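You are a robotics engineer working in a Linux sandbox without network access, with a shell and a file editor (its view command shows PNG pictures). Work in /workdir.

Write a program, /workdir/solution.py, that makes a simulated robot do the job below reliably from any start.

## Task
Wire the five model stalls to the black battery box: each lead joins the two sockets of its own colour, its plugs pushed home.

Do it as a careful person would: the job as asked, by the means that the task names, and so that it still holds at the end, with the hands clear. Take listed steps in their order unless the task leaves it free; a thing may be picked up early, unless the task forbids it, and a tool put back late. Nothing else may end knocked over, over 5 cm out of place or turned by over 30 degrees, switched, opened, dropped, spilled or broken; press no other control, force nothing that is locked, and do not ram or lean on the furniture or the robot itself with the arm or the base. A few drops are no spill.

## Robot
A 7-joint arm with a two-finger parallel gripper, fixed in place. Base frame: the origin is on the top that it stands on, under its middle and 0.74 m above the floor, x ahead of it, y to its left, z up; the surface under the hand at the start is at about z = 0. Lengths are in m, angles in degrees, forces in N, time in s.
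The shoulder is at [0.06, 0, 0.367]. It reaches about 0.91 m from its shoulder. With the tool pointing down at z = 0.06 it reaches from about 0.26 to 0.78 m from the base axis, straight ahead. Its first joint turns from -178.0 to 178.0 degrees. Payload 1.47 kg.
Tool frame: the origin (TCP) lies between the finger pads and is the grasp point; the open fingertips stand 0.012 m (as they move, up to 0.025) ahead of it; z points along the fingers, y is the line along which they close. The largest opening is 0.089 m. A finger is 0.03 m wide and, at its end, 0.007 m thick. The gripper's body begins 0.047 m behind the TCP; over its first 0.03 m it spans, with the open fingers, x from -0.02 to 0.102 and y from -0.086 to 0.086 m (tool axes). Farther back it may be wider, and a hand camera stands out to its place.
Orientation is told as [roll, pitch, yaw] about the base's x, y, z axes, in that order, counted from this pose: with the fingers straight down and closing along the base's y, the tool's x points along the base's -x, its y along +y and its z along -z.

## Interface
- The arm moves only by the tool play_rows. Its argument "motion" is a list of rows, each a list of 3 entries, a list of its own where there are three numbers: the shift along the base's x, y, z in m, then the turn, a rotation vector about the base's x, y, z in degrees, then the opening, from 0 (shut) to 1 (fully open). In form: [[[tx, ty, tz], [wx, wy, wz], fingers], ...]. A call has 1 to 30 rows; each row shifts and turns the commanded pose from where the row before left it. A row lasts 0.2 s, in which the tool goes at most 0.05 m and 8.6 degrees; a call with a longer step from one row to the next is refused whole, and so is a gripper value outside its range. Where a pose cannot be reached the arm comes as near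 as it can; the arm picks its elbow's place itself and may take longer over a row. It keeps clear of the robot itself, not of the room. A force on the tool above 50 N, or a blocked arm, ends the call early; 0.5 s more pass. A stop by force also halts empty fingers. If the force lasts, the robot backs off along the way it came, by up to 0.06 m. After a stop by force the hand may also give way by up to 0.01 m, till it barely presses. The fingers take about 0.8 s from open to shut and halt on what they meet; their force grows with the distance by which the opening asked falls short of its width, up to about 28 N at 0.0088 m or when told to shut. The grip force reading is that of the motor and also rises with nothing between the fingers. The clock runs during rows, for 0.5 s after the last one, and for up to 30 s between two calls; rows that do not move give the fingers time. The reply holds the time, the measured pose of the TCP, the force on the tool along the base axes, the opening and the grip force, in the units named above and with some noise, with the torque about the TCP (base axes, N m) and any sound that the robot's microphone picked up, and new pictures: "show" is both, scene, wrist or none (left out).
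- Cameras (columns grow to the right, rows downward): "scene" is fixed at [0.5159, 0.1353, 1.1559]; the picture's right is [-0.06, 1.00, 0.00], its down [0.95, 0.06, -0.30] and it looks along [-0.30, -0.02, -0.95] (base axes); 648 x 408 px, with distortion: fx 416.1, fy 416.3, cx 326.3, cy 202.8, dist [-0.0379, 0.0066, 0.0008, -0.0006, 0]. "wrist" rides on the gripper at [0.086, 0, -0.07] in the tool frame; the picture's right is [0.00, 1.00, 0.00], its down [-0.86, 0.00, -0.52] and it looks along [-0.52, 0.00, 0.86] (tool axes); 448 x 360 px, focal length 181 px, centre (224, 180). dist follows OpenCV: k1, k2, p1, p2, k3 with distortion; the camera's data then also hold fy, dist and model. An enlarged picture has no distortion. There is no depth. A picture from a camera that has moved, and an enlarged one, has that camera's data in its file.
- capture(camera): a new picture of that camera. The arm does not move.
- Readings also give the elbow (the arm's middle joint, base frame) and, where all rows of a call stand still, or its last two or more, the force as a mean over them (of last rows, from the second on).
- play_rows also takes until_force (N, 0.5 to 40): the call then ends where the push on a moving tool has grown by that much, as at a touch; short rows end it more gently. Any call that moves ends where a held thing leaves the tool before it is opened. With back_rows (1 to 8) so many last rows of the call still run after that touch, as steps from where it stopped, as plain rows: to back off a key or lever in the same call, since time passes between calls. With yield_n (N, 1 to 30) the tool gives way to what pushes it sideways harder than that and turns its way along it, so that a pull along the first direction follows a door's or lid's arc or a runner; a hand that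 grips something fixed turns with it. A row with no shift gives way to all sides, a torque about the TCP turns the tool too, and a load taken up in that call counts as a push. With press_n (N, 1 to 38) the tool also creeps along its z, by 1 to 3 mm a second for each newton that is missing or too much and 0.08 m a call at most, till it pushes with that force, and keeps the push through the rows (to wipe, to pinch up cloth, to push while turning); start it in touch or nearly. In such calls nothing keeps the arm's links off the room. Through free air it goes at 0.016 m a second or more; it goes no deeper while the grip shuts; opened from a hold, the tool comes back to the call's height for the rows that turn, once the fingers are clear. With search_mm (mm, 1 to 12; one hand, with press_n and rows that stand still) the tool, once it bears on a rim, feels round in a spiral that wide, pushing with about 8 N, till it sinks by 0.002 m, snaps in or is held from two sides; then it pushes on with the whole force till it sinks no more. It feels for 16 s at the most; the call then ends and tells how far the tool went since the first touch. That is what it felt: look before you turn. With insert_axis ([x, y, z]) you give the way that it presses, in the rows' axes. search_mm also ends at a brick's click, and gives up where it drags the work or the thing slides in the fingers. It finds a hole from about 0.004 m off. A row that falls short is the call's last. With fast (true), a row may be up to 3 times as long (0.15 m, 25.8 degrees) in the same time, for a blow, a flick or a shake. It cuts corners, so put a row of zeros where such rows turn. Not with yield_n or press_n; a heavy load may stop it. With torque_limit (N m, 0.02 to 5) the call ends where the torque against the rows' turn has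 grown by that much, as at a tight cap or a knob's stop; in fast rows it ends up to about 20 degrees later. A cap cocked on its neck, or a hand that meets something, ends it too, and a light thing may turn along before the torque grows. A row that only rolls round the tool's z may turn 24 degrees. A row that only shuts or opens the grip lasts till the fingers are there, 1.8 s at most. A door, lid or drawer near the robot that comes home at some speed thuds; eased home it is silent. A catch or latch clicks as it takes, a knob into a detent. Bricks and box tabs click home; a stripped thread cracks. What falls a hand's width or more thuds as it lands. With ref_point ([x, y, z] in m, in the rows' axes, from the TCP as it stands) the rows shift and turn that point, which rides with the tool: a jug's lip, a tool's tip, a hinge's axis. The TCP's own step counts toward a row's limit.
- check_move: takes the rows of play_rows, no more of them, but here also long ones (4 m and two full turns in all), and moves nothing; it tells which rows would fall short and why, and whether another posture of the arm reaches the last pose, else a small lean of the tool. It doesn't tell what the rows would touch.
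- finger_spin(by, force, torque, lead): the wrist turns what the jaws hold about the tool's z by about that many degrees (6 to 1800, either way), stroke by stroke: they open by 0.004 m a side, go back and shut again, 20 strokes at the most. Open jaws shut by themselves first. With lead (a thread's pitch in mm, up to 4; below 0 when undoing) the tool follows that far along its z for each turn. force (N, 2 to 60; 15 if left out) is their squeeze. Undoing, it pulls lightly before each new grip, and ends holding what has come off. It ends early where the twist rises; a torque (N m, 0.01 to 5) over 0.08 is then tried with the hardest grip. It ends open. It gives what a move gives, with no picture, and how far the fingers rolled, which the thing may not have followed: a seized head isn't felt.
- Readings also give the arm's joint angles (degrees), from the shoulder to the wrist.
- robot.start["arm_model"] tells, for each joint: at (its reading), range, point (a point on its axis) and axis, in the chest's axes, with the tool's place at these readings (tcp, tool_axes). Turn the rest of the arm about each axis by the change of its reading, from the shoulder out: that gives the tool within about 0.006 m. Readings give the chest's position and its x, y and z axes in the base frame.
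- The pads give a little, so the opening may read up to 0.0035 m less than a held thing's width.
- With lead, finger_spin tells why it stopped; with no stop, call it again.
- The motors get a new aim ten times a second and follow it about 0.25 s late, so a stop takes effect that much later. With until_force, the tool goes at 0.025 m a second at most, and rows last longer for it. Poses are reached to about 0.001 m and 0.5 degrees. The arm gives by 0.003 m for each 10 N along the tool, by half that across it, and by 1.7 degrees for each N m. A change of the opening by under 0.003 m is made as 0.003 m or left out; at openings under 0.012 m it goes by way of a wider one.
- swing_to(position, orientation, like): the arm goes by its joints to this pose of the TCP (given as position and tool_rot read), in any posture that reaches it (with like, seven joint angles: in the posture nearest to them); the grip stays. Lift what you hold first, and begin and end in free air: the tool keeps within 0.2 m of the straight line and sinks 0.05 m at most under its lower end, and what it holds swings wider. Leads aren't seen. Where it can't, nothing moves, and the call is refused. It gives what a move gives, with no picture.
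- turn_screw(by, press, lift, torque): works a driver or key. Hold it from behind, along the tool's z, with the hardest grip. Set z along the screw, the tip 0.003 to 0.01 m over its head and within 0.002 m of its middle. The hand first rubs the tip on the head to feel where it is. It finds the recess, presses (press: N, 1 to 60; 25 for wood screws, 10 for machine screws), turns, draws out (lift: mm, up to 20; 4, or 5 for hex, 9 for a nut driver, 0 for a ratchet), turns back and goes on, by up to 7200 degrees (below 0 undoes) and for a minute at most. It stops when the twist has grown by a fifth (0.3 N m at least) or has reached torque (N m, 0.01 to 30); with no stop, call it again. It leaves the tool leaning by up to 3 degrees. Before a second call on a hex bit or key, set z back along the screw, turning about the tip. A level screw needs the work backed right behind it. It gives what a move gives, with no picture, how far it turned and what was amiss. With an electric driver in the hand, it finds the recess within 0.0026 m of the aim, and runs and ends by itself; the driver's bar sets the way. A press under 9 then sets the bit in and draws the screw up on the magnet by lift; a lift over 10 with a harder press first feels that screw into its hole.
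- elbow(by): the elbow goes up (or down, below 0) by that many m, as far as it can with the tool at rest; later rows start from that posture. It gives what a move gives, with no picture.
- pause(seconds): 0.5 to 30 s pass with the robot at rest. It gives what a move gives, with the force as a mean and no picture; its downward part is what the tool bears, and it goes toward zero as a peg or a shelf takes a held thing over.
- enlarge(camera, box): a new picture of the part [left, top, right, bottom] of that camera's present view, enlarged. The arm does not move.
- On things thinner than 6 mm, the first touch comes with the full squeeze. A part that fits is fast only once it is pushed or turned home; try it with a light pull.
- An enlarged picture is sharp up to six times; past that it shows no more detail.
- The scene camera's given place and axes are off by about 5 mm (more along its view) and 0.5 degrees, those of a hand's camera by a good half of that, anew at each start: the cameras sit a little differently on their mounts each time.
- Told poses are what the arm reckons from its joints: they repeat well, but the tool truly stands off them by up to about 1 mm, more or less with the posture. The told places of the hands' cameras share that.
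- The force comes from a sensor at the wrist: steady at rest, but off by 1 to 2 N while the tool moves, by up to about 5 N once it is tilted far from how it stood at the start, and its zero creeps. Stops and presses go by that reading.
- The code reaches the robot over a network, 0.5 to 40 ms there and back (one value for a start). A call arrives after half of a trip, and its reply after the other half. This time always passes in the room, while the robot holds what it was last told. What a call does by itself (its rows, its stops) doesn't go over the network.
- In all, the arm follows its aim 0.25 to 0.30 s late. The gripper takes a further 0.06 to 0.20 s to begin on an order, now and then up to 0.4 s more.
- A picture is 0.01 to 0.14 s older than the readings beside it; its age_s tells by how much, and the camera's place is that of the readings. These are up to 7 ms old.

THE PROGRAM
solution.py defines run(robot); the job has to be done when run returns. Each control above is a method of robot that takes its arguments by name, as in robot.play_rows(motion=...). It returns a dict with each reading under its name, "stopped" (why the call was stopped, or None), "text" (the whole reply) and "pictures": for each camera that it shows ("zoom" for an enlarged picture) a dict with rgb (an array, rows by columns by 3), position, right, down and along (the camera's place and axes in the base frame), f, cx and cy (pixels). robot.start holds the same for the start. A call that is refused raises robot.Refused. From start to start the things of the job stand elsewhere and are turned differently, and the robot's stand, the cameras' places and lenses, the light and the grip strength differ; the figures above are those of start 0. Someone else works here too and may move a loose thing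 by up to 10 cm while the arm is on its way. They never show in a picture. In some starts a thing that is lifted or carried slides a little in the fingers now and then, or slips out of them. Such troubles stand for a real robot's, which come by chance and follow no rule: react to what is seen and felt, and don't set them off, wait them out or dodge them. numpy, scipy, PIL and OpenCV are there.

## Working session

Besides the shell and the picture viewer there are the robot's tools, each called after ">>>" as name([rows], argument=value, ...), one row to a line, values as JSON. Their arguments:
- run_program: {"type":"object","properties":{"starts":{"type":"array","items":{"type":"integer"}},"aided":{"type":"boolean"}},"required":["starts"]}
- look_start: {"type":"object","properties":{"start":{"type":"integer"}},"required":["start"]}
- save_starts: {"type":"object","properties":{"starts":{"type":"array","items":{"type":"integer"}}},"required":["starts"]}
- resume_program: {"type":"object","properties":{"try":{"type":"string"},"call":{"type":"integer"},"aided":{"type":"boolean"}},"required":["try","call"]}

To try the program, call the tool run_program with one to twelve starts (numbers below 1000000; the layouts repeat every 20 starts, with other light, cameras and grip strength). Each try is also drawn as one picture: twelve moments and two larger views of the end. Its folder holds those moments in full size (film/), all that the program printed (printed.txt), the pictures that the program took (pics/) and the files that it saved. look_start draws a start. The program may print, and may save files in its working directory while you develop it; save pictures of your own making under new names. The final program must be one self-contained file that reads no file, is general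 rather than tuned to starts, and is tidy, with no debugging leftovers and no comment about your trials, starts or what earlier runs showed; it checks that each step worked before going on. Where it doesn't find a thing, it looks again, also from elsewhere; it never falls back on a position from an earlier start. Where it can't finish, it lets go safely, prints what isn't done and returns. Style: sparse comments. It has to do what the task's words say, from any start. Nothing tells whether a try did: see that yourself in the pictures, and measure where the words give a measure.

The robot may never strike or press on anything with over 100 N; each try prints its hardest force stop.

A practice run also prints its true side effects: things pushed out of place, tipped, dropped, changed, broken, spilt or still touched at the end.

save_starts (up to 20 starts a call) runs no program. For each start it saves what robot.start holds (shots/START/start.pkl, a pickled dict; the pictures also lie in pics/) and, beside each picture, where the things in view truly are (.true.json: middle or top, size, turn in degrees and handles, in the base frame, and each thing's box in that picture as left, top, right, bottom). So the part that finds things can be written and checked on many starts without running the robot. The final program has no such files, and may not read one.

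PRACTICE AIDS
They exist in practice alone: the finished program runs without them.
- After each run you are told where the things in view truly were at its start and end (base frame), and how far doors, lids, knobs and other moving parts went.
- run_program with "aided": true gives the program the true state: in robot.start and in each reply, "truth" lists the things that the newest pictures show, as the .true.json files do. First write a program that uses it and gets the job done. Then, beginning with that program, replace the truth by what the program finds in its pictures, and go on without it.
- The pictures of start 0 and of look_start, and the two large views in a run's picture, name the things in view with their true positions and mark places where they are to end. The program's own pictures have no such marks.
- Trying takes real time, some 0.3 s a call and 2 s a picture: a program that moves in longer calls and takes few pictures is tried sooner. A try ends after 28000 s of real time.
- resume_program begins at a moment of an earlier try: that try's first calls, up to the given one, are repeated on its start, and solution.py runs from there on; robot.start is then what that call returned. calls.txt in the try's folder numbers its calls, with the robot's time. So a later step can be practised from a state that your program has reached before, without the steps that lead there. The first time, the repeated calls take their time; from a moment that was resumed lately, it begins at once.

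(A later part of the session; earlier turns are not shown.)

```bash
cd /workdir && cp -r src src_v8 && wc -l src/*.py && cat build.py && cat src/job.py
```

```text
  101 src/arm.py
   77 src/dev.py
  906 src/job.py
  124 src/kin.py
  228 src/plug.py
   81 src/push.py
  221 src/see.py
  128 src/world.py
 1866 total
import sys
final='final' in sys.argv
names=open('order.txt').read().split()
s=''.join(open(f'src/{n}.py').read() for n in names)
if final: s=''.join(l for l in s.splitlines(True) if '# DEV' not in l)
else: s+=open('src/dev.py').read()
for a in sys.argv[1:]:
    if a.endswith('.py'): s+=open(a).read()
open('solution.py','w').write(s); compile(s,'solution.py','exec'); print(len(s.splitlines()),'lines')
import symtable,builtins
top=symtable.symtable(s,'s','exec'); known={x.get_name() for x in top.get_symbols() if x.is_assigned() or x.is_imported() or x.is_namespace()}|set(dir(builtins))
def walk(t):
    for x in t.get_symbols():
        if x.is_referenced() and x.is_global() and x.get_name() not in known: print('UNDEFINED',x.get_name(),'in',t.get_name())
    for c in t.get_children(): walk(c)
walk(top)


TIME_LIMIT = 2500
TIME_LIMIT = 1400  # DEV
HIGH = 0.25
FLY = 0.56
CORD = 0.33
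DEPTH = 0.01
HOVER = 0.065
ROOMY = 0.3
OPEN_WIDTH = 0.024
NARROW = 0.018
FINGER_END = 0.0248
EAVE = np.array([0.043, 0.0, 0.0663])


def first_item(choice):
    return choice[0]


def full_hold(angle):
    """The deepest hold in which the fingers just clear both the ground and the socket's face."""
    sin, _, cos = along = pin_axis(angle)
    return Hold(0.0245 * UP - (0.0095 - 0.015 * sin) * along - (0.015 * cos - 0.0053) * pin_axis(angle + 90), angle)


def corner_hold(angle):
    """The plug's rear end pinched in the fingers' corner, where a push on the pin can turn it."""
    return Hold(np.array([0.0097, 0.0, 0.0195]) + 0.013 * pin_axis(angle), angle)


def swung(hold, angle):
    """The hold after the plug has turned about its rear end to this angle."""
    return Hold(hold.centre + 0.013 * (pin_axis(angle) - pin_axis(hold.angle)), angle)


def swing_of(plug):
    return np.degrees(np.arccos(-plug.axis[2]))


def hand_pose(hold, plug):
    """Where the hand is when it holds a plug that lies so: place and turn."""
    turn = tool_axes(bearing(plug.axis), swing_of(plug) - hold.angle)
    return plug.centre - turn @ hold.centre, turn


def over_socket(hold, hole, side, height):
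    """The hand's pose when the pin is upright, with its tip that high over the hole."""
    turn = tool_axes(side, -hold.angle)
    return hole + (TIP + height) * UP - turn @ hold.centre, turn


def station(place, side, lean):
    """A stop on a held plug's way: its middle, and the hand's side and lean."""
    return np.r_[place, side, lean]


def windings(first):
    """A way's first station, counted so that the hand turns to the front one way round or the other."""
    return [station(first[:3], first[3] % 360 - wind, first[4]) for wind in (0, 360)]


class Job:
    def __init__(self, robot):
        self.robot = robot
        self.arm = Arm(robot)
        self.mount, self.cast = np.zeros(6), np.ones(3)
        self.wide = View(robot.start["pictures"]["wrist"], self.arm.tcp, self.arm.axes, self.arm.opening, self.mount)
        self.shut_hand, self.open_hand = hand_points(NARROW), hand_points(OPEN_WIDTH)
        self.pose = self.terrain = self.hold = None
        self.sockets, self.seated = {}, set()
        self.loose = {colour: [] for colour in COLOURS}
        self.tried = {colour: [] for colour in COLOURS}
        self.expected, self.moved, self.views = {}, set(), []
        self.shifts = dict.fromkeys(COLOURS, 0)
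        self.doubts = self.slack = 0

    # Moving and looking

    def rise(self):
        arm = self.arm
        for _ in range(3):
            if arm.place[2] > HIGH - 0.005 or arm.line(lifted(arm.place, HIGH)):
                return
            arm.line(arm.place + 0.03 * (UP + unit(arm.place * [1, 1, 0])))
        raise Stuck("the hand cannot be raised")

    def goto(self, place, turn, q):
        """Takes the empty hand up, across by the joints and down again."""
        arm = self.arm
        self.rise()
        top = lifted(place, HIGH)
        q = arm.kin.follow(q[None], top[None], turn[None], 12)[0][0]
        if not arm.swing(top, turn, q):
            middle = arm.kin.forward(0.5 * (arm.q + q)[None])
            arm.swing(lifted(middle[0][0], HIGH + 0.1), middle[1][0], 0.5 * (arm.q + q))
            if not arm.swing(top, turn, q):
                return False
        return top[2] == place[2] or arm.line(place)

    def put_camera(self, spot, sides, lean, offset=0.0):
        """Brings the hand camera `offset` from the spot, toward the easiest of these sides."""
        sides = np.array(sides, float)
        turns = tool_axes(sides, lean)
        places = spot + offset * heading(sides) - turns @ LENS
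        q, cost = self.arm.kin.postures(places, turns)
        cost += 0.25 * np.abs(q - self.arm.q).max(2)
        cost += 20 * np.clip(0.26 - np.linalg.norm((places - 0.25 * turns[:, :, 2])[:, :2] - [0.06, 0], axis=1), 0, 1)
        if self.terrain:
            cost += [np.inf if self.terrain.sink(self.open_hand, p, t)[0] > -0.03 else 0 for p, t in zip(places, turns)]
        for k in np.argsort(cost.min(0))[:4]:
            if np.isfinite(cost[:, k].min()) and self.goto(places[k], turns[k], q[cost[:, k].argmin(), k]):
                return
        raise Stuck("the camera cannot be brought there")

    def view(self, around=None, zoom=1.0):
        arm, wide = self.arm, self.wide
        if around is None:
            picture = self.robot.capture(camera="wrist")["pictures"]["wrist"]
        else:
            size = np.array(wide.rgb.shape[1::-1])
            box = np.round(size / zoom)
            middle = wide.project(wide.tcp + wide.tool @ arm.axes.T @ (around - arm.tcp))
            corner = np.clip(np.round(middle - box / 2), 0, size - box)
            picture = self.robot.enlarge(camera="wrist", box=[int(x) for x in (*corner, *(corner + box))])
            picture = picture["pictures"]["zoom"]
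        return View(picture, arm.tcp, arm.axes, arm.opening, self.mount, self.cast)

    def stereo(self, around, zoom, afresh=False):
        """Two enlarged views of a place, a hand's length apart: aslant, or `afresh` from above and another side."""
        arm = self.arm
        arm.set_width(0.0887)
        out = (around - SHOULDER) * FLAT
        spot = around * FLAT + np.clip(0.33 - np.linalg.norm(out), 0, 0.12) * unit(out)
        if afresh:
            sides = side_and_lean(arm.turn)[0] + np.array([-120, -90, -60, 60, 90, 120])
            self.put_camera(spot + 0.36 * UP, sides, 16.0, 0.02)
        else:
            self.put_camera(spot + 0.34 * UP, np.arange(-165, 180, 30), 0.0, 0.12)
        middle, views = arm.place.copy(), []
        for way in (-1, 1):
            arm.line(middle + way * 0.08 * arm.turn[:, 1])
            views.append(self.view(np.array([*around[:2], 0.02]), zoom))
        self.terrain.carve(views)
        self.redraw()
        self.views = views
        return views

    # The model

    def holes(self):
        return placed(HOLES, self.pose)

    def redraw(self, but=None):
        self.terrain.build(self.pose, self.seated, [p for plugs in self.loose.values() for p in plugs if p is not but])

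    def clear(self, poses, margin=0.001):
        return all(self.terrain.sink(self.shut_hand, *pose)[0] < -margin for pose in poses)

    def survey(self):
        views = []
        for spot, sides, lean in (((0.28, 0.14, 0.43), (120, 135), 31), ((0.4, 0.27, 0.46), (65, 80), 40),
                                  ((0.4, -0.27, 0.46), (-65, -80), 40), ((0.28, -0.1, 0.43), (-120, -135), 31)):
            self.put_camera(np.array(spot), sides, lean)
            views.append(self.view())
        self.pose, score, _ = find_model(views)
        log('model', self.pose, score)  # DEV
        if score < 0.35:
            raise Stuck("the model is not to be seen")
        self.cast = cast_of(views, self.pose)
        for view in views:
            view.set_cast(self.cast)
        self.terrain = Terrain(views, self.pose)
        return views

    def calibrate(self, views):
        """Finds the camera's true mount and the model's exact pose from the sockets."""
        middle = placed(np.array([-0.03, 0, 0.03]), self.pose)
        for side in (-75, 75):
            self.put_camera(middle + 0.11 * heading(side) + 0.29 * UP, (side - 15, side, side + 15), 0.0)
            views.append(self.view(middle, 1.8))
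        sights = sight_holes(views, self.pose, 0.012)
        if len(sights) < 15:
            raise Stuck("too few sockets are seen")

        def residual(x):
            for view in views:
                view.set_mount(x[:6])
            weights = [[1 / max(0.0003, 0.3 * v.depth(middle) / v.f)] for v, _, _ in sights]
            return np.r_[(misses(sights, placed(HOLES, x[6:])) * weights).ravel(), x[:3] / 0.003, x[3:6] / 0.005]

        x = least_squares(residual, np.r_[self.mount, self.pose], loss="soft_l1", x_scale=0.001).x
        log('calibrate', len(sights), x, np.percentile(np.abs(residual(x)), [50, 90, 100]))  # DEV
        self.mount, self.pose = x[:6], x[6:]
        for view in views + [self.wide]:
            view.set_mount(self.mount)
        rings = self.holes()[:, None] + 0.0095 * heading(np.arange(0.0, 360.0, 20.0))
        shares = np.array([plan_view(views, lambda v: v.tints[c], rings).mean(1) for c in COLOURS])
        box, stall = (linear_sum_assignment(-shares[:, k:k + 5])[1] + k for k in (0, 5))
        self.sockets = {c: (int(b), int(s)) for c, b, s in zip(COLOURS, box, stall)}
        log('sockets', self.sockets)  # DEV

    def track(self, views, reach=0.008):
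        """Corrects the model's pose by the empty sockets in the views; gives the ones that were seen."""
        sights = sight_holes(views, self.pose, reach, self.seated)
        if sights:
            def residual(x):
                weights = [[1 / (0.003 * v.depth(self.holes()[k]))] for v, k, _ in sights]
                return np.r_[(misses(sights, placed(HOLES, x)) * weights).ravel(), (x - self.pose) / [0.004, 0.004, 0.02]]

            pose = least_squares(residual, self.pose, loss="cauchy", x_scale=[1, 1, 10]).x
            good = np.linalg.norm(misses(sights, placed(HOLES, pose)), axis=1) < 0.0015
            log('track', [k for _, k, _ in sights], good.sum(), ((pose - self.pose) * 1000).round(1), model_error(pose))  # DEV
            self.pose = pose
            sights = [s for s, ok in zip(sights, good) if ok]
        return sights

    def check_model(self, views):
        """Follows the model, should it have been moved; gives the sockets that were seen."""
        pose, score, stays = find_model(views, self.sockets, self.pose)
        if score > max(1.15 * stays + 0.02, 0.12):
            log('NOTE moved', round(score, 2), round(stays, 2), model_error(pose))  # DEV
            self.pose = pose
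            self.track(views, 0.012)
        sights = self.track(views)
        self.redraw()
        return sights

    def look_at_model(self, around):
        view = self.view(around, 1.6)
        if not self.check_model([view]) and not self.check_model([view, self.view()]):
            log('LOST MODEL')  # DEV

    def make_room(self):
        """Slides a model that stands close to the robot a little away, so that no cord will lean on the stand."""
        arm, out, turn = self.arm, heading(self.front()), tool_axes(self.front(), -15.0)
        way, touch = min(ROOMY - self.pose[0], 0.038), self.eave() - turn @ [0.0155, 0, 0.008]
        ready = touch - 0.012 * out
        q, cost = arm.kin.postures(ready[None], turn[None])
        if way < 0.01 or np.isinf(cost.min()):
            return
        arm.set_width(0.03)
        if self.goto(ready + 0.04 * UP, turn, q[cost.argmin(), 0]) and arm.feel_along([(ready, turn)]):
            arm.line(touch + (way + 0.006) * out + 0.004 * UP, step=0.0012, until_force=28)
            self.pose += np.array([*out[:2], 0]) * max((arm.tcp - touch) @ out, 0)
            log('NOTE slide', round(way * 1000), round((arm.tcp - touch) @ out * 1000), arm.state['ft_force'])  # DEV
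            arm.line(arm.tcp - 0.012 * out)
        self.check_model(self.stereo(placed(np.array([-0.03, 0, 0]), self.pose), 1.8))

    # Loose plugs

    def usable(self, view, colour):
        """The part of a view in which this colour can only belong to a loose lead."""
        mask = view.clear.copy()
        box, stall = self.sockets[colour]
        y = HOLES[stall, 1]
        parts = [HOLES[box] + 0.0135 * heading(np.arange(0.0, 360.0, 30.0)),
                 HOLES[stall] + corners((-0.018, 0.018), (-0.018, 0.018), (-0.012, 0.001)),
                 corners((0.043, 0.06), (y - 0.028, y + 0.028), (0.016, 0.04)),
                 corners((0.042,), (y - 0.031, y + 0.031), (0.064, 0.072)).tolist()
                 + corners((0.102,), (y - 0.031, y + 0.031), (0.075, 0.084)).tolist()]
        parts += [HOLES[k] + corners((-0.009, 0.009), (-0.009, 0.009), (0, 0.036)) for k in (box, stall)
                  if k in self.seated]
        if colour == "white":
            parts.append(corners((0.044, 0.06), (-0.155, 0.155), (0.016, 0.04)))
        plate = corners((-0.05, 0.135), (-0.14, 0.215), (0.06, 0.1))
        for part in [placed(np.array(part), self.pose) for part in parts] + [plate]:
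            pixels = np.clip(view.project(part), -5000, 5000)
            cv2.fillConvexPoly(mask, cv2.convexHull(np.int32(np.round(pixels))), 0.0)
        return mask

    def plugs_in(self, views, colour, around):
        """Notes where the views show a lead's loose plugs."""
        plugs = find_plugs(views, colour, [self.usable(v, colour) for v in views], around, 0.24)
        plugs = [p for p in plugs if p.match > 0.55 + 6 * self.terrain.at(self.terrain.clutter, p.centre)
                 and np.linalg.norm(self.holes() + 0.018 * UP - p.centre, axis=1).min() > 0.014]
        log('plugs', colour, [(p.centre.round(3), round(bearing(p.axis)), round(np.degrees(p.axis[2])), round(p.match, 2), plug_error(colour, p)) for p in plugs])  # DEV
        if plugs:
            self.loose[colour] = [self.settled(p) for p in plugs[:len(self.empty(colour))]]
            self.expected[colour] = np.mean([p.centre for p in self.loose[colour]], 0)
        return bool(plugs)

    def settled(self, plug, height=0.005, slope=0.5):
        """The plug laid flat on the ground, if it was seen so within that height and slope."""
        ground = self.terrain.at(self.terrain.ground, plug.centre + np.outer([-0.013, 0, 0.013], plug.axis))
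        if np.ptp(ground) == 0 and -1.4 < (plug.centre[2] - ground[0] - 0.006) / height < 0.6 and abs(plug.axis[2]) < slope:
            return Plug(np.array([*plug.centre[:2], ground[0] + 0.006]), heading(bearing(plug.axis)), plug.match)
        return plug

    def empty(self, colour):
        return [k for k in self.sockets[colour] if k not in self.seated]

    def anchor(self, colour):
        """Where the cord leaves the plug that is home already, if one is."""
< truncated lines 321-642 >
... way with the {colour} plug")
                return
        raise Stuck(f"the arm finds no way with the {colour} plug")

    def bring(self, colour, ways):
        """Takes the held plug from where it is to the best of some stations, by way of their height."""
        start = self.here()
        ways = [(cost, [start, station(lifted(start[:3], end[2]), *start[3:]), end]) for cost, end in ways]
        self.follow(colour, self.ranked(self.arm.q, self.hold, ways), True)

    def tip_down(self, colour, goal):
        """Turns the plug in the fingers till it points nearly along them, by pushing its pin against a roof's edge."""
        arm, out = self.arm, heading(self.front())
        self.look_at_model(self.eave())
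        leans = [max(lean, 15.0 - self.hold.angle) for lean in (-40.0, -30.0, -20.0, -10.0)]
        firsts = [(self.tipping(lean, goal)[0], lean) for lean in leans if self.clear(self.tipping(lean, goal))]
        self.bring(colour, [(lean / 5, station(place + turn @ self.hold.centre, self.front(), lean))
                            for (place, turn), lean in firsts])
        self.measure(colour)
        self.track([self.view(self.eave(), 1.6)])
        poses = self.tipping(side_and_lean(arm.turn)[1], goal)
        if not arm.feel_along(poses[1:3]):
            raise Stuck(f"the {colour} plug met something before the roof")
        arm.line(poses[3][0], step=0.003, until_force=3)
        done = arm.play(poses[4:], step=0.003, until_force=14)
        log('PIVOT', arm.state['ft_force'], not done, ((arm.place - arm.tcp) * 1000).round(1))  # DEV
        if done:
            # The arm gives under the push, and lags by that much.
            arm.line(arm.place + np.clip((arm.place - arm.tcp) @ out, 0, 0.006) * out, step=0.002, until_force=5)
        x, _, z = (self.eave() - arm.tcp) @ arm.axes - self.hold.centre + 0.013 * pin_axis(self.hold.angle)
        self.hold = swung(self.hold, min(self.hold.angle, np.degrees(np.arctan2(x, z)) - 1))
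        back = arm.tcp + 0.012 * tool_axes(self.front(), self.hold.angle + side_and_lean(arm.turn)[1] - 120)[:, 2]
        arm.play([(back, arm.turn), (back + 0.035 * UP, arm.turn)], step=0.008)
        self.measure(colour, 8.0)

    def approach(self, colour, socket):
        """To over a socket, the camera turned the way the cord runs."""
        box, stall = self.sockets[colour]
        best = 60 * np.sign(HOLES[stall, 1] - HOLES[box, 1] + 1e-6) if socket == stall else -30 * np.sign(HOLES[box, 1])
        end = self.holes()[socket] + (TIP + HOVER) * UP
        self.bring(colour, [(cost, station(end, side, -self.hold.angle))
                            for cost, side in self.clear_sides(self.hold, socket, best)])

    def aim(self, socket, height):
        return over_socket(self.hold, self.holes()[socket], side_and_lean(self.arm.turn)[0], height)

    def line_up(self, colour, socket):
        """Brings the pin upright and high over the socket, in a hold that leaves room to push it home."""
        arm, pivots = self.arm, 0
        for _ in range(8):
            if self.hold.angle > 40 or not self.clear_sides(self.hold, socket, 0.0):
                if pivots == 3:
                    break
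                self.tip_down(colour, 17.0 if socket >= 5 else 26.0)
                pivots += 1
                continue
            hover = self.aim(socket, HOVER)
            if np.linalg.norm(hover[0] - arm.place) > 0.08 or pivots or not self.clear([self.aim(socket, -DEPTH)], 0):
                self.approach(colour, socket)
            elif np.linalg.norm(hover[0] - arm.place) > 0.008 and not arm.feel_along([hover]):
                break
            arm.fingers(0.0)
            pivots = 0
            self.look_at_model(self.holes()[socket])
            self.measure(colour)
            near = np.linalg.norm(self.aim(socket, HOVER)[0] - arm.place) < 0.008
            if near and not self.doubts and self.hold.angle < 42 and self.clear([self.aim(socket, -DEPTH)], 0):
                return
        raise Stuck(f"the {colour} plug cannot be brought upright over its socket")

    def come_down(self, socket):
        """Lowers the pin to just over the hole. Circling on the way sheds the cords that hang there."""
        touch, turn = self.aim(socket, 0.0)
        way = [touch + HOVER * UP, touch + 0.03 * UP]
        if len(self.seated) > 1:
            turns = np.arange(0.0, 2300.0, 60.0)
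            axis = touch + np.maximum(0.005, HOVER - turns / 32000)[:, None] * UP
            way[1:] = [next((p for p in middle + np.outer([0.016, 0.011, 0.006], heading(a))
                             if self.clear([(p + 0.003 * heading(a), turn)], 0.002) and self.pin_clear(p, turn)), middle)
                       for middle, a in zip(axis, turns)]
        poses = [(place, turn) for place in way + [touch + 0.005 * UP]]
        if not self.arm.play(poses, step=0.02) and not self.arm.feel_along(poses[-1:]):
            raise Stuck("the hand was stopped over the socket")

    def pin_clear(self, place, turn):
        tip = place + turn @ (self.hold.centre + TIP * pin_axis(self.hold.angle))
        return self.terrain.at(self.terrain.hard, tip + 0.011 * heading(np.arange(0.0, 360.0, 30.0))).max() < tip[2]

    def skim(self, touch, turn, way, most):
        """The hand's place when the pin has skimmed from the socket along a way, as far as there is room."""
        steps = 0
        while steps < round(most / 0.003) and self.clear([(touch + 0.003 * (steps + 2) * way, turn)]):
            if not self.pin_clear(touch + 0.003 * (steps + 1) * way + 0.002 * UP, turn):
                break
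            steps += 1
        return touch + 0.003 * steps * way

    def sweep(self, socket, toward, run_up):
        """Pushes a cord off a socket with the pin, which starts `run_up` before the hole and returns that high."""
        arm, way, high = self.arm, heading(toward), run_up * UP
        touch, turn = self.aim(socket, 0.0)
        start, end = self.skim(touch, turn, -way, run_up), self.skim(touch, turn, way, 0.03)
        arm.play([(place, turn) for place in (touch + high, start + high, start + 0.005 * UP)], step=0.008)
        arm.line(start - 0.003 * UP, step=0.001, until_force=2.5)
        low = np.clip(arm.tcp[2] - touch[2] + 0.0008, -0.001, 0.0018) * UP
        log('NOTE sweep', round(toward), f'{np.linalg.norm(start - touch) * 1000:.0f}+{np.linalg.norm(end - touch) * 1000:.0f}', ((arm.tcp[2] - touch[2]) * 1000).round(1))  # DEV
        arm.line(start + low)
        arm.line(end + low, step=0.004, until_force=4)
        arm.play([(place, turn) for place in (arm.place + high, touch + high, touch + 0.005 * UP)], step=0.008)

    def uncover(self, colour, socket):
        """Sweeps the other leads' cords off a socket; false if one stays there."""
        bearings = []
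        while True:
            view = self.measure(colour)
            self.track([view], 0.004)
            toward = cord_by(view, self.holes()[socket], 0.0054 if bearings else 0.0066, self.hold, self.moved - {colour})
            if toward is None or len(bearings) == 4:
                return toward is None
            if len(bearings) == 1:
                # A cord that has sprung back may stay on the other side.
                self.sweep(socket, toward + 180 * (abs(wrap(toward - bearings[0])) < 90), 0.012)
            else:
                self.sweep(socket, toward, 0.006)
            bearings.append(toward)

    def plug_in(self, colour, socket):
        """From anywhere over the model; true if the plug is home, else the hand is up again with it."""
        arm = self.arm
        self.line_up(colour, socket)
        self.come_down(socket)
        bare = self.uncover(colour, socket)
        touch, turn = self.aim(socket, 0.0)
        if not self.clear([(touch - DEPTH * UP, turn)], -0.002):
            arm.line(touch + HOVER * UP, step=0.01)
            return False
        room = sum(0.001 for n in range(1, 5) if self.clear([(touch - (DEPTH + 0.001 * n) * UP, turn)], 0))
        arm.line(touch + 0.005 * UP, turn)
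        home = Push(arm, touch, 12.0 if bare else 22.0).home(room)
        log('DEPTH', home, seat_truth(self, colour, socket))  # DEV
        if not home:
            arm.rebase()
            arm.line(arm.place + 0.025 * UP, step=0.003)
            arm.line(touch + HOVER * UP, step=0.01)
            self.measure(colour, 12.0)
            if self.slack:
                raise Stuck(f"the {colour} plug has shifted in the fingers")
        return home

    def withdraw(self):
        """Opens, and draws the hand back along its fingers and up, minding the cords."""
        arm = self.arm
        arm.fingers(0.02)
        self.hold = None
        back = arm.place - 0.07 * arm.turn[:, 2]
        if not arm.feel_along([(back, arm.turn)]):
            log('HOOKED', arm.state['ft_force'])  # DEV
        self.view(arm.tcp + 0.1 * arm.turn[:, 2], 3.5)  # DEV
        if not arm.feel_along([(lifted(back, HIGH), arm.turn)]):
            log('HOOKED', arm.state['ft_force'])  # DEV
            self.robot.enlarge(camera='scene', box=[130, 120, 500, 340])  # DEV

    def put_down(self, colour, ways):
        self.follow(colour, ways, True)
        self.arm.line(self.arm.place - 0.04 * UP, step=0.004, until_force=2.5)
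        self.expected[colour] = self.here()[:3] * FLAT
        self.withdraw()

    def let_go(self, colour):
        """Leaves a plug that did not get home beside the model, and takes the hand away."""
        arm = self.arm
        if self.holding():
            start, leans = self.here(), [min(lean, 90 - self.hold.angle) for lean in (40, 20, 0)]
            ways = self.berthings(self.berths(colour, start[:3]), start, leans)
            try:
                self.put_down(colour, self.ranked(arm.q, self.hold, ways))
            except Stuck as trouble:
                log('STUCK2', trouble)  # DEV
                print(trouble)
                self.set_down()
                self.expected[colour] = arm.tcp * FLAT
        if arm.place[2] < HIGH - 0.005 or arm.grip < 0.2:
            self.withdraw()

    def set_down(self):
        """Lowers the held plug where it is, as far as there is room."""
        arm, drop = self.arm, 0.0
        while self.clear([(arm.place - (drop + 0.005) * UP, arm.turn)], 0.003):
            drop += 0.005
        arm.line(arm.place - drop * UP, step=0.004, until_force=2.5)

    def step(self, colour, afresh):
        """Takes one loose plug of a lead to its socket: the first to the box, the second to the stall."""
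        socket, plugs = min(self.empty(colour)), self.find(colour, afresh)
        choice = self.plan(colour, plugs, 22 + 10 * self.shifts[colour])
        if FORCE_SHIFT(self, colour): choice = None  # DEV
        if not choice:
            self.shifts[colour] += 1
            shift = self.plan_shift(colour, plugs)
            if shift:
                return self.shift(colour, *shift)
            choice = self.plan(colour, plugs, 80)
        if not choice:
            raise Stuck(f"the {colour} plug lies out of the fingers' reach")
        self.pick(colour, *choice)
        start = self.here()
        untouched = colour not in self.moved
        self.moved.add(colour)
        self.follow(colour, self.carries(colour, self.hold, start, self.arm.q), not untouched)
        self.expected[colour] = placed(np.array([0.03, 0.27 * self.trail_side(colour, start[:3]), 0]), self.pose)
        if not any(self.plug_in(colour, socket) for _ in range(3)):
            raise Stuck(f"the {colour} plug did not go home")
        self.seated.add(socket)
        self.hold = None
        self.redraw()

    def order(self):
        """Nearest leads first, so that none is dragged over another; those that cross the model come last."""
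        across = {c: unplaced(self.expected[c], self.pose)[1] if c in self.expected else 1.0 for c in COLOURS}
        return sorted(COLOURS, key=lambda c: (across[c] * HOLES[self.sockets[c][0], 1] < 0, abs(across[c])))

    def find_leads(self):
        for board in sorted(self.terrain.boards, key=lambda b: -b[:, 1].mean()):
            middle = np.array([*board.mean(0), 0.0])
            for afresh in (False, True):
                views = self.stereo(middle, 1.6, afresh)
                for colour in COLOURS:
                    if len(self.loose[colour]) < 2:
                        self.plugs_in(views, colour, middle)
                here = [c for c in self.expected if np.linalg.norm(self.expected[c] - middle) < 0.2]
                if len(here) >= round(cv2.contourArea(np.float32(board)) / 0.025):
                    break

    def wire(self, colour):
        failed = False
        for _ in range(6):
            if not self.empty(colour) or self.arm.state["time"] > TIME_LIMIT:
                return
            log('=====', colour, self.empty(colour), self.arm.state['time'])  # DEV
            try:
                self.step(colour, failed)
                failed = False
            except Stuck as trouble:
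                failed = True
                print(trouble)
                log('STUCK', trouble)  # DEV
                self.robot.enlarge(camera='scene', box=[130, 120, 500, 340])  # DEV
            self.let_go(colour)

    def inspect(self):
        """Looks at the model from two places, and takes a socket for empty where no plug stands in it."""
        views = self.stereo(placed(np.array([-0.03, 0, 0]), self.pose), 1.8, afresh=True)
        self.check_model(views)
        bare = {k for _, k, _ in sight_holes(views, self.pose, 0.004)}
        for colour, sockets in self.sockets.items():
            for k in self.seated.intersection(sockets):
                body = self.holes()[k] + np.outer(np.linspace(0.012, 0.026, 8), UP)
                shares = [v.sample(v.tints[colour], body).mean() for v in views if v.sample(v.clear, body).min() > 0.5]
                log('inspect', colour, k, np.round(shares, 2))  # DEV
                if k in bare and max(shares, default=1) < 0.15:
                    log('NOTE gone', colour, k)  # DEV
                    self.seated.discard(k)
        self.redraw()

    def work(self):
        self.calibrate(self.survey())
        self.make_room()
        self.find_leads()
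        for _ in range(3):
            for colour in self.order():
                self.wire(colour)
            self.inspect()
            final_log(self)  # DEV
            if len(self.seated) == len(HOLES) or self.arm.state["time"] > TIME_LIMIT:
                return


def run(robot):
    robot = Spy(robot)  # DEV
    job = Job(robot)
    try:
        job.work()
    except (Stuck, robot.Refused) as trouble:
        print(trouble)
        if job.holding():
            job.set_down()
        job.withdraw()
    except Exception:  # DEV
        import traceback; log('CRASH', traceback.format_exc()); print('CRASH')  # DEV
    missing = [c for c in COLOURS if c not in job.sockets or job.empty(c)]
    print("Not wired: " + ", ".join(missing) if missing else "All five leads are wired.")
```

```bash
cd /workdir && sed -n 318,645p src/job.py
```

```text
    def grasps(self, plug, hold, hand):
        """The clear and reachable postures in which to take a plug so, with their costs."""
        place, turn = hand_pose(hold, plug)
        hard, soft = self.terrain.sink(hand, place, turn)
        log('grasp', round(hold.angle), np.round(side_and_lean(turn)), round(hard, 4), round(soft, 3))  # DEV
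        if hard > 0.003:
            return []
        up = np.linspace(place, lifted(place, HIGH), 4)[:, None]
        q, cost = self.arm.kin.postures(place[None], turn[None])
        best_by_wind = {q[k, 0, 6] > 0: q[k, 0] for k in np.argsort(-cost[:, 0]) if np.isfinite(cost[k, 0])}
        found = []
        for posture in best_by_wind.values():
            strain = self.arm.kin.track(posture, up, np.tile(turn, (4, 1, 1, 1)))[1][0]
            if np.isfinite(strain):
                found.append((0.5 * strain + min(soft, 2) + 400 * max(hard, 0), posture))
        return found

    def ranked(self, q, hold, ways):
        """Of some ways (cost, stations), the clear and reachable ones, best first: cost and the hand's poses."""
        if not ways:
            return []
        stations = np.array([way[1] for way in ways]).transpose(1, 0, 2)
        steps = np.concatenate([np.linspace(a, b, 5)[1:] for a, b in zip(stations, stations[1:])])
        turns = tool_axes(steps[..., 3], steps[..., 4])
        places = steps[..., :3] - turns @ hold.centre
        cost = np.array([way[0] for way in ways]) + 0.5 * self.arm.kin.track(q, places, turns)[1]
        found = [(cost[k], list(zip(places[:, k], turns[:, k]))) for k in np.argsort(cost) if np.isfinite(cost[k])]
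        found = [way for way in found[:12]
                 if all(self.terrain.sink(self.shut_hand[::3], *pose)[0] < -0.002 for pose in way[1][3:])]
        log('ways', len(ways), [(round(c, 1), np.round(side_and_lean(p[-1][1]))) for c, p in found[:2]], 'best', cost.min().round(1))  # DEV
        return found

    def front(self):
        return np.degrees(self.pose[2])

    def trail_side(self, colour, centre):
        """On which side of the model a lead is laid out: that of its socket in the box, else its own."""
        return np.sign(HOLES[self.sockets[colour][0], 1]) or np.sign(unplaced(centre, self.pose)[1])

    def clear_sides(self, hold, socket, best):
        """The sides from which the hand can push a plug home, with their costs."""
        found = []
        for side in best + np.arange(-120.0, 121.0, 10.0):
            pose = over_socket(hold, self.holes()[socket], self.front() + side, -DEPTH)
            hard, soft = self.terrain.sink(self.shut_hand, *pose)
            if hard < -0.001 and (socket < 5 or abs(side) > 45):
                found.append((min(soft, 2) + ((side - best) / 30) ** 2, self.front() + side))
        return sorted(found)[:8]

    def eave(self):
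        """The front edge of a roof: that of the empty stall nearest to the model's middle."""
        across = min((HOLES[k, 1] for k in range(5, 10) if k not in self.seated), key=abs)
        return placed(EAVE + [0, across, 0], self.pose)

    def tipping(self, lean, goal):
        """The hand's poses that bring the pin down before a roof's edge, under it, and swing the grip round it."""
        out, grip, poses = heading(self.front()), self.hold.centre - 0.013 * pin_axis(self.hold.angle), []
        first = [self.hold.angle + lean + 12, lean, 0.0285]
        for swing, lean, radius in np.linspace(first, [-3, -3 - goal, 0.0315], 7):
            turn = tool_axes(self.front(), lean)
            poses.append((self.eave() - radius * tool_axes(self.front(), swing)[:, 2] - turn @ grip, turn))
        return [(poses[0][0] - 0.012 * out + z * UP, poses[0][1]) for z in (0.045, 0.02, 0)] + poses

    def layings(self, colour, hold, start):
        """Ways that lift a loose lead till it hangs free, lay it out beside the model and bring the plug in."""
        box = self.sockets[colour][0]
        out = self.trail_side(colour, start[:3])
        if hold.angle > 56:
            ends = [(0, station(lifted(self.eave(), 0.2), self.front(), 0))]
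        else:
            ends = [(cost, station(self.holes()[box] + 0.15 * UP, side, -hold.angle))
                    for cost, side in self.clear_sides(hold, box, -30 * out)[:3]]
        ways = []
        for first in windings(start):
            top = station([max(first[0], 0.3), np.clip(first[1], -0.38, 0.38), FLY], np.clip(first[3], -100, 100), 0)
            for n, (ahead, lean) in enumerate(((0.09, -30), (0.09, -10), (0.05, 0))):
                land = placed(np.array([ahead, 0.275 * out, 0]), self.pose)
                flight = [station(land + z * UP, self.front() - 45 * out, lean) for z in (FLY, 0.38)]
                flight.append(station(placed(np.array([-0.06, 0.1 * out, 0.3]), self.pose), self.front() - 20 * out, -30))
                ways += [(cost + n + (first[3] / 300) ** 2, [first, first + station(0.05 * UP, 0, 0), top, *flight, end])
                         for cost, end in ends]
        return ways

    def fetchings(self, colour, start):
        """Ways that bring a lead's second plug over its stall, from behind so that the cord clears the roofs."""
        anchor, local = self.anchor(colour), unplaced(start[:3], self.pose)
        behind = placed(np.array([max(local[0], 0.13), local[1], 0.2]), self.pose) - anchor
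        behind = anchor + behind * min(1, CORD / np.linalg.norm(behind))
        return [((first[3] / 150) ** 2, [first, first + station(0.05 * UP, 0, 0), station(behind, first[3] / 2, 0),
                                         station(lifted(self.eave(), 0.2), self.front(), 0)])
                for first in windings(start)]

    def carries(self, colour, hold, start, q):
        loose = self.anchor(colour) is None
        return self.ranked(q, hold, self.layings(colour, hold, start) if loose else self.fetchings(colour, start))

    def tried_at(self, colour, place, reach):
        return [angle for centre, angle in self.tried[colour] if np.linalg.norm((centre - place) * FLAT) < reach]

    def plan(self, colour, plugs, most):
        """The cheapest way to take one of a lead's loose plugs, if one costs less than `most`: plug, hold, posture."""
        choices = []
        for n, plug in enumerate(sorted(plugs, key=lambda p: abs(unplaced(p.centre, self.pose)[1]))):
            if self.anchor(colour) is None:
                choices += [(0.3 * n + abs(angle - 30) / 5, plug, full_hold(angle)) for angle in (30.0, 27.0, 36.0)]
            choices += [(6 + 0.3 * n + lean / 12, plug, corner_hold(swing_of(plug) + lean)) for lean in (0, 10, 20)]
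        choices = [(extra + sum(8 + 4 * (abs(hold.angle - a) < 7) for a in self.tried_at(colour, plug.centre, 0.012)),
                    plug, hold) for extra, plug, hold in choices]
        best = None
        for extra, plug, hold in sorted(choices, key=first_item):
            if extra + 1 < most:
                self.redraw(but=plug)
                start = station(plug.centre, bearing(plug.axis), swing_of(plug) - hold.angle)
                for cost, q in self.grasps(plug, hold, self.open_hand):
                    for more, _ in self.carries(colour, hold, start, q)[:1] if extra + cost < most else []:
                        if extra + cost + more < most:
                            best, most = (plug, hold, q), extra + cost + more
        if best:
            self.redraw(but=best[0])
            self.tried[colour].append((best[0].centre, best[1].angle))
            log('PLAN', best[0].centre.round(3), round(best[1].angle), np.degrees(best[2]).round(), round(most, 1))  # DEV
        return best

    def littered(self, points):
        """The share of these places on the ground where the last look did not show bare wood."""
        return 1 - np.max([view.sample(wood, points) for view, wood in zip(self.views, self.terrain.bare)], 0).mean()

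    def berths(self, colour, centre):
        """Ways for a plug to lie beside the model, pointing away from the box and easy to take: costs and plugs."""
        terrain, socket, found = self.terrain, self.holes()[self.sockets[colour][0]], []
        others = [p.centre for plugs in self.loose.values() for p in plugs]
        others += [place for c, place in self.expected.items() if len(self.empty(c)) > (c == colour)]
        across = np.outer([-1, 1], np.arange(0.215, 0.32, 0.025)).ravel()
        for spot in placed(corners(np.arange(-0.03, 0.13, 0.03), across, [0]), self.pose):
            spot[2], axis = terrain.at(terrain.ground, spot), unit((spot - socket) * FLAT)
            area = spot + grid((-0.034, -0.028), (0.03, 0.029), 0.002, 0.0) @ plug_frame(axis)
            if np.ptp(terrain.at(terrain.hard, area)) == 0 and np.linalg.norm(spot - socket) < CORD:
                crowd = sum(ramp(np.linalg.norm((other - spot) * FLAT), 0.09, 0.03) for other in others)
                cost = 4 * crowd + 5 * np.sqrt(self.littered(area)) + 8 * np.linalg.norm(spot - centre)
                found.append((cost + 4 * len(self.tried_at(colour, spot, 0.03)), Plug(spot + 0.006 * UP, axis, 1.0)))
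        found = [(cost + min(map(first_item, self.grasps(plug, corner_hold(90.0), self.open_hand)), default=20), plug)
                 for cost, plug in sorted(found, key=first_item)[:16]]
        return sorted(found, key=first_item)[:10]

    def berthings(self, berths, start, leans, flip=0.0, hang=0.0):
        """Ways to just over a berth, for a plug that may hang on that much cord; `flip` turns the hand round."""
        ways, high = [], 0.17 + 0.6 * hang
        for cost, plug in berths:
            swing, over = wrap(bearing(plug.axis) + flip - start[3]), plug.centre + 0.6 * hang * plug.axis
            places = lifted(over, high), over + (0.035 + hang) * UP, plug.centre + 0.025 * UP
            ways += [(cost + n + (swing / 90) ** 2, [start, station(lifted(start[:3], high), *start[3:])]
                      + [station(place, start[3] + swing, lean) for place in places]) for n, lean in enumerate(leans)]
        return ways

    def pinches(self, colour, plug):
        """Ways to pinch a plug or its cord from above: cost, a stand-in for the plug, the hold, its turn and length."""
        cord, found = trace_cord(self.views, colour, plug, self.terrain), []
        spots = [(cord[n], bearing(cord[n - 1] - cord[n + 1]), 0.016 + 0.01 * n) for n in range(3, len(cord) - 1)]
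        spots.append((plug.centre, bearing(plug.axis), 0.0))
        strip = grid((-0.015, 0.007), (0.016, 0.017), 0.001, 0.0)
        for (spot, toward, length), skew, lean, flip in product(spots, (0, -30, 30), (0, -25, 25), (0, 180)):
            corner = np.array([-0.015 * np.sign(lean), 0, FINGER_END])
            hold = Hold(corner + 0.006 * pin_axis(180.0 - lean) + length * pin_axis(90.0 - lean + flip), 90.0 - lean)
            stand_in = Plug(spot - 0.009 * UP + length * heading(toward + skew), heading(toward + skew + flip), 1.0)
            rise = max(0, self.terrain.sink(self.shut_hand, *hand_pose(hold, stand_in))[0])
            if rise < 0.018:
                feet = spot + (rise - 0.015) * UP + np.vstack([strip, -strip]) @ plug_frame(stand_in.axis)
                cost = 15 * abs(length - 0.04) + (abs(skew) + abs(lean)) / 12 + 20 * self.littered(feet)
                cost += 4 * len(self.tried_at(colour, spot, 0.025)) + 4 * ramp(rise, 0.014, 0.018)
                found.append((cost, stand_in._replace(centre=stand_in.centre + rise * UP), hold, flip, length))
        return sorted(found, key=first_item)

    def plan_shift(self, colour, plugs):
        """The cheapest way to take a plug to a berth, if there is one: hold, the hand's pose and posture, the ways."""
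        best, most = None, 60.0
        for plug in plugs:
            self.redraw(but=plug)
            berths = self.berths(colour, plug.centre)
            for extra, stand_in, hold, flip, length in self.pinches(colour, plug) if berths else []:
                if extra + berths[0][0] > most - 1:
                    break
                start = station(stand_in.centre, bearing(stand_in.axis), 90 - hold.angle)
                for cost, q in self.grasps(stand_in, hold, self.shut_hand):
                    ways = self.ranked(q, hold, self.berthings(berths, start, start[4:], flip, length))
                    if ways and extra + cost + ways[0][0] < most:
                        best, most = (hold, *hand_pose(hold, stand_in), q, ways), extra + cost + ways[0][0]
        log('NOTE shift', best and (best[0], best[1].round(3), best[4][0][1][-1][0].round(3)), round(most, 1))  # DEV
        return best

    # Handling

    def here(self):
        arm = self.arm
        return station(arm.place + arm.turn @ self.hold.centre, *side_and_lean(arm.turn))

    def sight(self, colour, plug, hold, q):
        """Brings the open hand over a plug and measures its pose from two close views."""
        arm = self.arm
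        place, turn = hand_pose(hold, plug)
        for height in (0.06, 0.09, 0.12, 0.16):
            back = (0.06 + height) * turn[:, 2] * [-0.6, -0.6, 0] * (hold.angle < 56)
            spots = [place + height * UP + back + way * 0.04 * turn[:, 1] for way in (-1, 1)]
            if all(self.terrain.sink(self.open_hand, spot, turn)[0] < -0.015 for spot in spots):
                break
        arm.set_width(OPEN_WIDTH)
        if not self.goto(place + height * UP, turn, q):
            raise Stuck(f"the hand cannot be brought over the {colour} plug")
        patches = []
        for spot in spots:
            if arm.line(spot):
                view = self.view(plug.centre, 2.5)
                patches.append(Patch(view, view.tints[colour], self.usable(view, colour), plug.centre))
        if not arm.line(place + height * UP) or not patches:
            raise Stuck(f"the hand was stopped over the {colour} plug")
        seen = fit_plug(patches, plug.centre, plug.axis, blurs=(0.006, 0.003, 0.0012))
        log('SIGHT', ((seen.centre - plug.centre) * 1000).round(1), round(wrap(bearing(seen.axis) - bearing(plug.axis))), 'slope', round(90 - swing_of(seen)), round(seen.match, 2), plug_error(colour, seen))  # DEV
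        if seen.match < 0.4:
            raise Stuck(f"the {colour} plug is no longer where it was seen")
        return self.settled(seen, 0.0025, 0.12 if seen.axis[2] > 0 else 0.08)

    def land(self, place, turn):
        """Lowers the open fingers to a pose, or to just over the ground where they feel it."""
        arm = self.arm
        if not arm.play([(place + z * UP, turn) for z in (0.045, 0.018)], step=0.02):
            raise Stuck("the hand was stopped on its way down")
        touched = not arm.line(place - 0.003 * UP, step=0.003, until_force=3)
        arm.line(arm.place + 0.0008 * UP if touched else place)
        log('touch', touched, ((arm.tcp - place) * 1000).round(1))  # DEV

    def shift(self, colour, hold, place, turn, q, ways):
        """Pinches a lead and carries its plug to a better place."""
        arm = self.arm
        self.tried[colour].append((place, 0.0))
        arm.set_width(NARROW)
        if not self.goto(place + 0.06 * UP, turn, q):
            raise Stuck(f"the hand cannot be brought over the {colour} lead")
        self.land(place, turn)
        self.view(arm.tcp + 0.02 * arm.turn[:, 2], 2.0)  # DEV
        arm.fingers(0.0)
        self.hold = hold
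        if not self.holding():
            raise Stuck(f"the fingers missed the {colour} lead")
        self.loose[colour] = []
        self.moved.add(colour)
        self.put_down(colour, ways)

    def pick(self, colour, plug, hold, q):
        arm = self.arm
        seen = self.sight(colour, plug, hold, q)
        if hold.angle > 56:
            hold = corner_hold(hold.angle + swing_of(seen) - swing_of(plug))
        place, turn = hand_pose(hold, seen)
        hard = self.terrain.sink(self.open_hand, place, turn)[0]
        low = place + np.clip(hard, 0, 0.002) * UP
        if hard > 0.005:
            self.loose[colour] = [seen]
            raise Stuck(f"there is no room round the {colour} plug")
        self.land(low, turn)
        if not HELD < arm.fingers(0.01 if hold.angle > 56 else 0.0) < 0.019:
            raise Stuck(f"the fingers missed the {colour} plug")
        self.hold = hold._replace(centre=hold.centre - (arm.tcp[2] - place[2]) * turn[2])
        self.loose[colour], self.doubts, self.slack = [], 0, 0
        self.redraw()
        self.measure(colour, 1.6)

    def holding(self):
        return self.hold is not None and self.arm.opening > max(0.0012, self.arm.grip * 0.0887 + 0.0005)

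    def measure(self, colour, swing=4.0):
        """Sees how the plug sits in the fingers, where it may have swung about that far; gives the view."""
        arm, prior = self.arm, self.hold
        if arm.opening < HELD:
            raise Stuck(f"the {colour} plug slipped out of the fingers")
        view = self.view(arm.tcp + arm.axes @ (prior.centre + 0.003 * pin_axis(prior.angle)), 3.3)
        self.slack = max(self.slack, swing)
        near, near_score = fit_hold(view, prior, 0.003, self.slack)
        starts = [prior] + [swung(prior, a) for a in range(0, 121, 30) if near_score < 0.36]
        far, far_score = max((fit_hold(view, hold, 0.01, 25.0) for hold in starts), key=lambda fit: fit[1])
        if far_score > max(0.44, near_score + 0.05):
            self.hold = far
        elif near_score > 0.385:
            self.hold = near
        log_hold(self, colour, prior, near, near_score, far, far_score)  # DEV
        self.slack *= self.hold is prior
        self.doubts = self.doubts + 1 if self.slack and near_score < 0.2 else 0
        if self.doubts > 1:
            raise Stuck(f"the {colour} plug is not to be made out in the fingers")
        return view

    def follow(self, colour, ways, gently):
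        """Runs along the best way that is in the arm's reach; `gently` stops where the cord pulls."""
        arm = self.arm
        for _, poses in ways[:6]:
            if arm.in_reach(poses):
                done = arm.feel_along(poses) if gently else arm.play(poses)
                if not self.holding():
                    raise Stuck(f"the {colour} plug slipped out of the fingers")
                if not done:
                    raise Stuck(f"the arm was held back on its way with the {colour} plug")
                return
        raise Stuck(f"the arm finds no way with the {colour} plug")

    def bring(self, colour, ways):
        """Takes the held plug from where it is to the best of some stations, by way of their height."""
        start = self.here()
        ways = [(cost, [start, station(lifted(start[:3], end[2]), *start[3:]), end]) for cost, end in ways]
        self.follow(colour, self.ranked(self.arm.q, self.hold, ways), True)

    def tip_down(self, colour, goal):
        """Turns the plug in the fingers till it points nearly along them, by pushing its pin against a roof's edge."""
        arm, out = self.arm, heading(self.front())
        self.look_at_model(self.eave())
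        leans = [max(lean, 15.0 - self.hold.angle) for lean in (-40.0, -30.0, -20.0, -10.0)]
        firsts = [(self.tipping(lean, goal)[0], lean) for lean in leans if self.clear(self.tipping(lean, goal))]
        self.bring(colour, [(lean / 5, station(place + turn @ self.hold.centre, self.front(), lean))
                            for (place, turn), lean in firsts])
        self.measure(colour)
        self.track([self.view(self.eave(), 1.6)])
        poses = self.tipping(side_and_lean(arm.turn)[1], goal)
        if not arm.feel_along(poses[1:3]):
            raise Stuck(f"the {colour} plug met something before the roof")
        arm.line(poses[3][0], step=0.003, until_force=3)
        done = arm.play(poses[4:], step=0.003, until_force=14)
        log('PIVOT', arm.state['ft_force'], not done, ((arm.place - arm.tcp) * 1000).round(1))  # DEV
        if done:
            # The arm gives under the push, and lags by that much.
            arm.line(arm.place + np.clip((arm.place - arm.tcp) @ out, 0, 0.006) * out, step=0.002, until_force=5)
        x, _, z = (self.eave() - arm.tcp) @ arm.axes - self.hold.centre + 0.013 * pin_axis(self.hold.angle)
```

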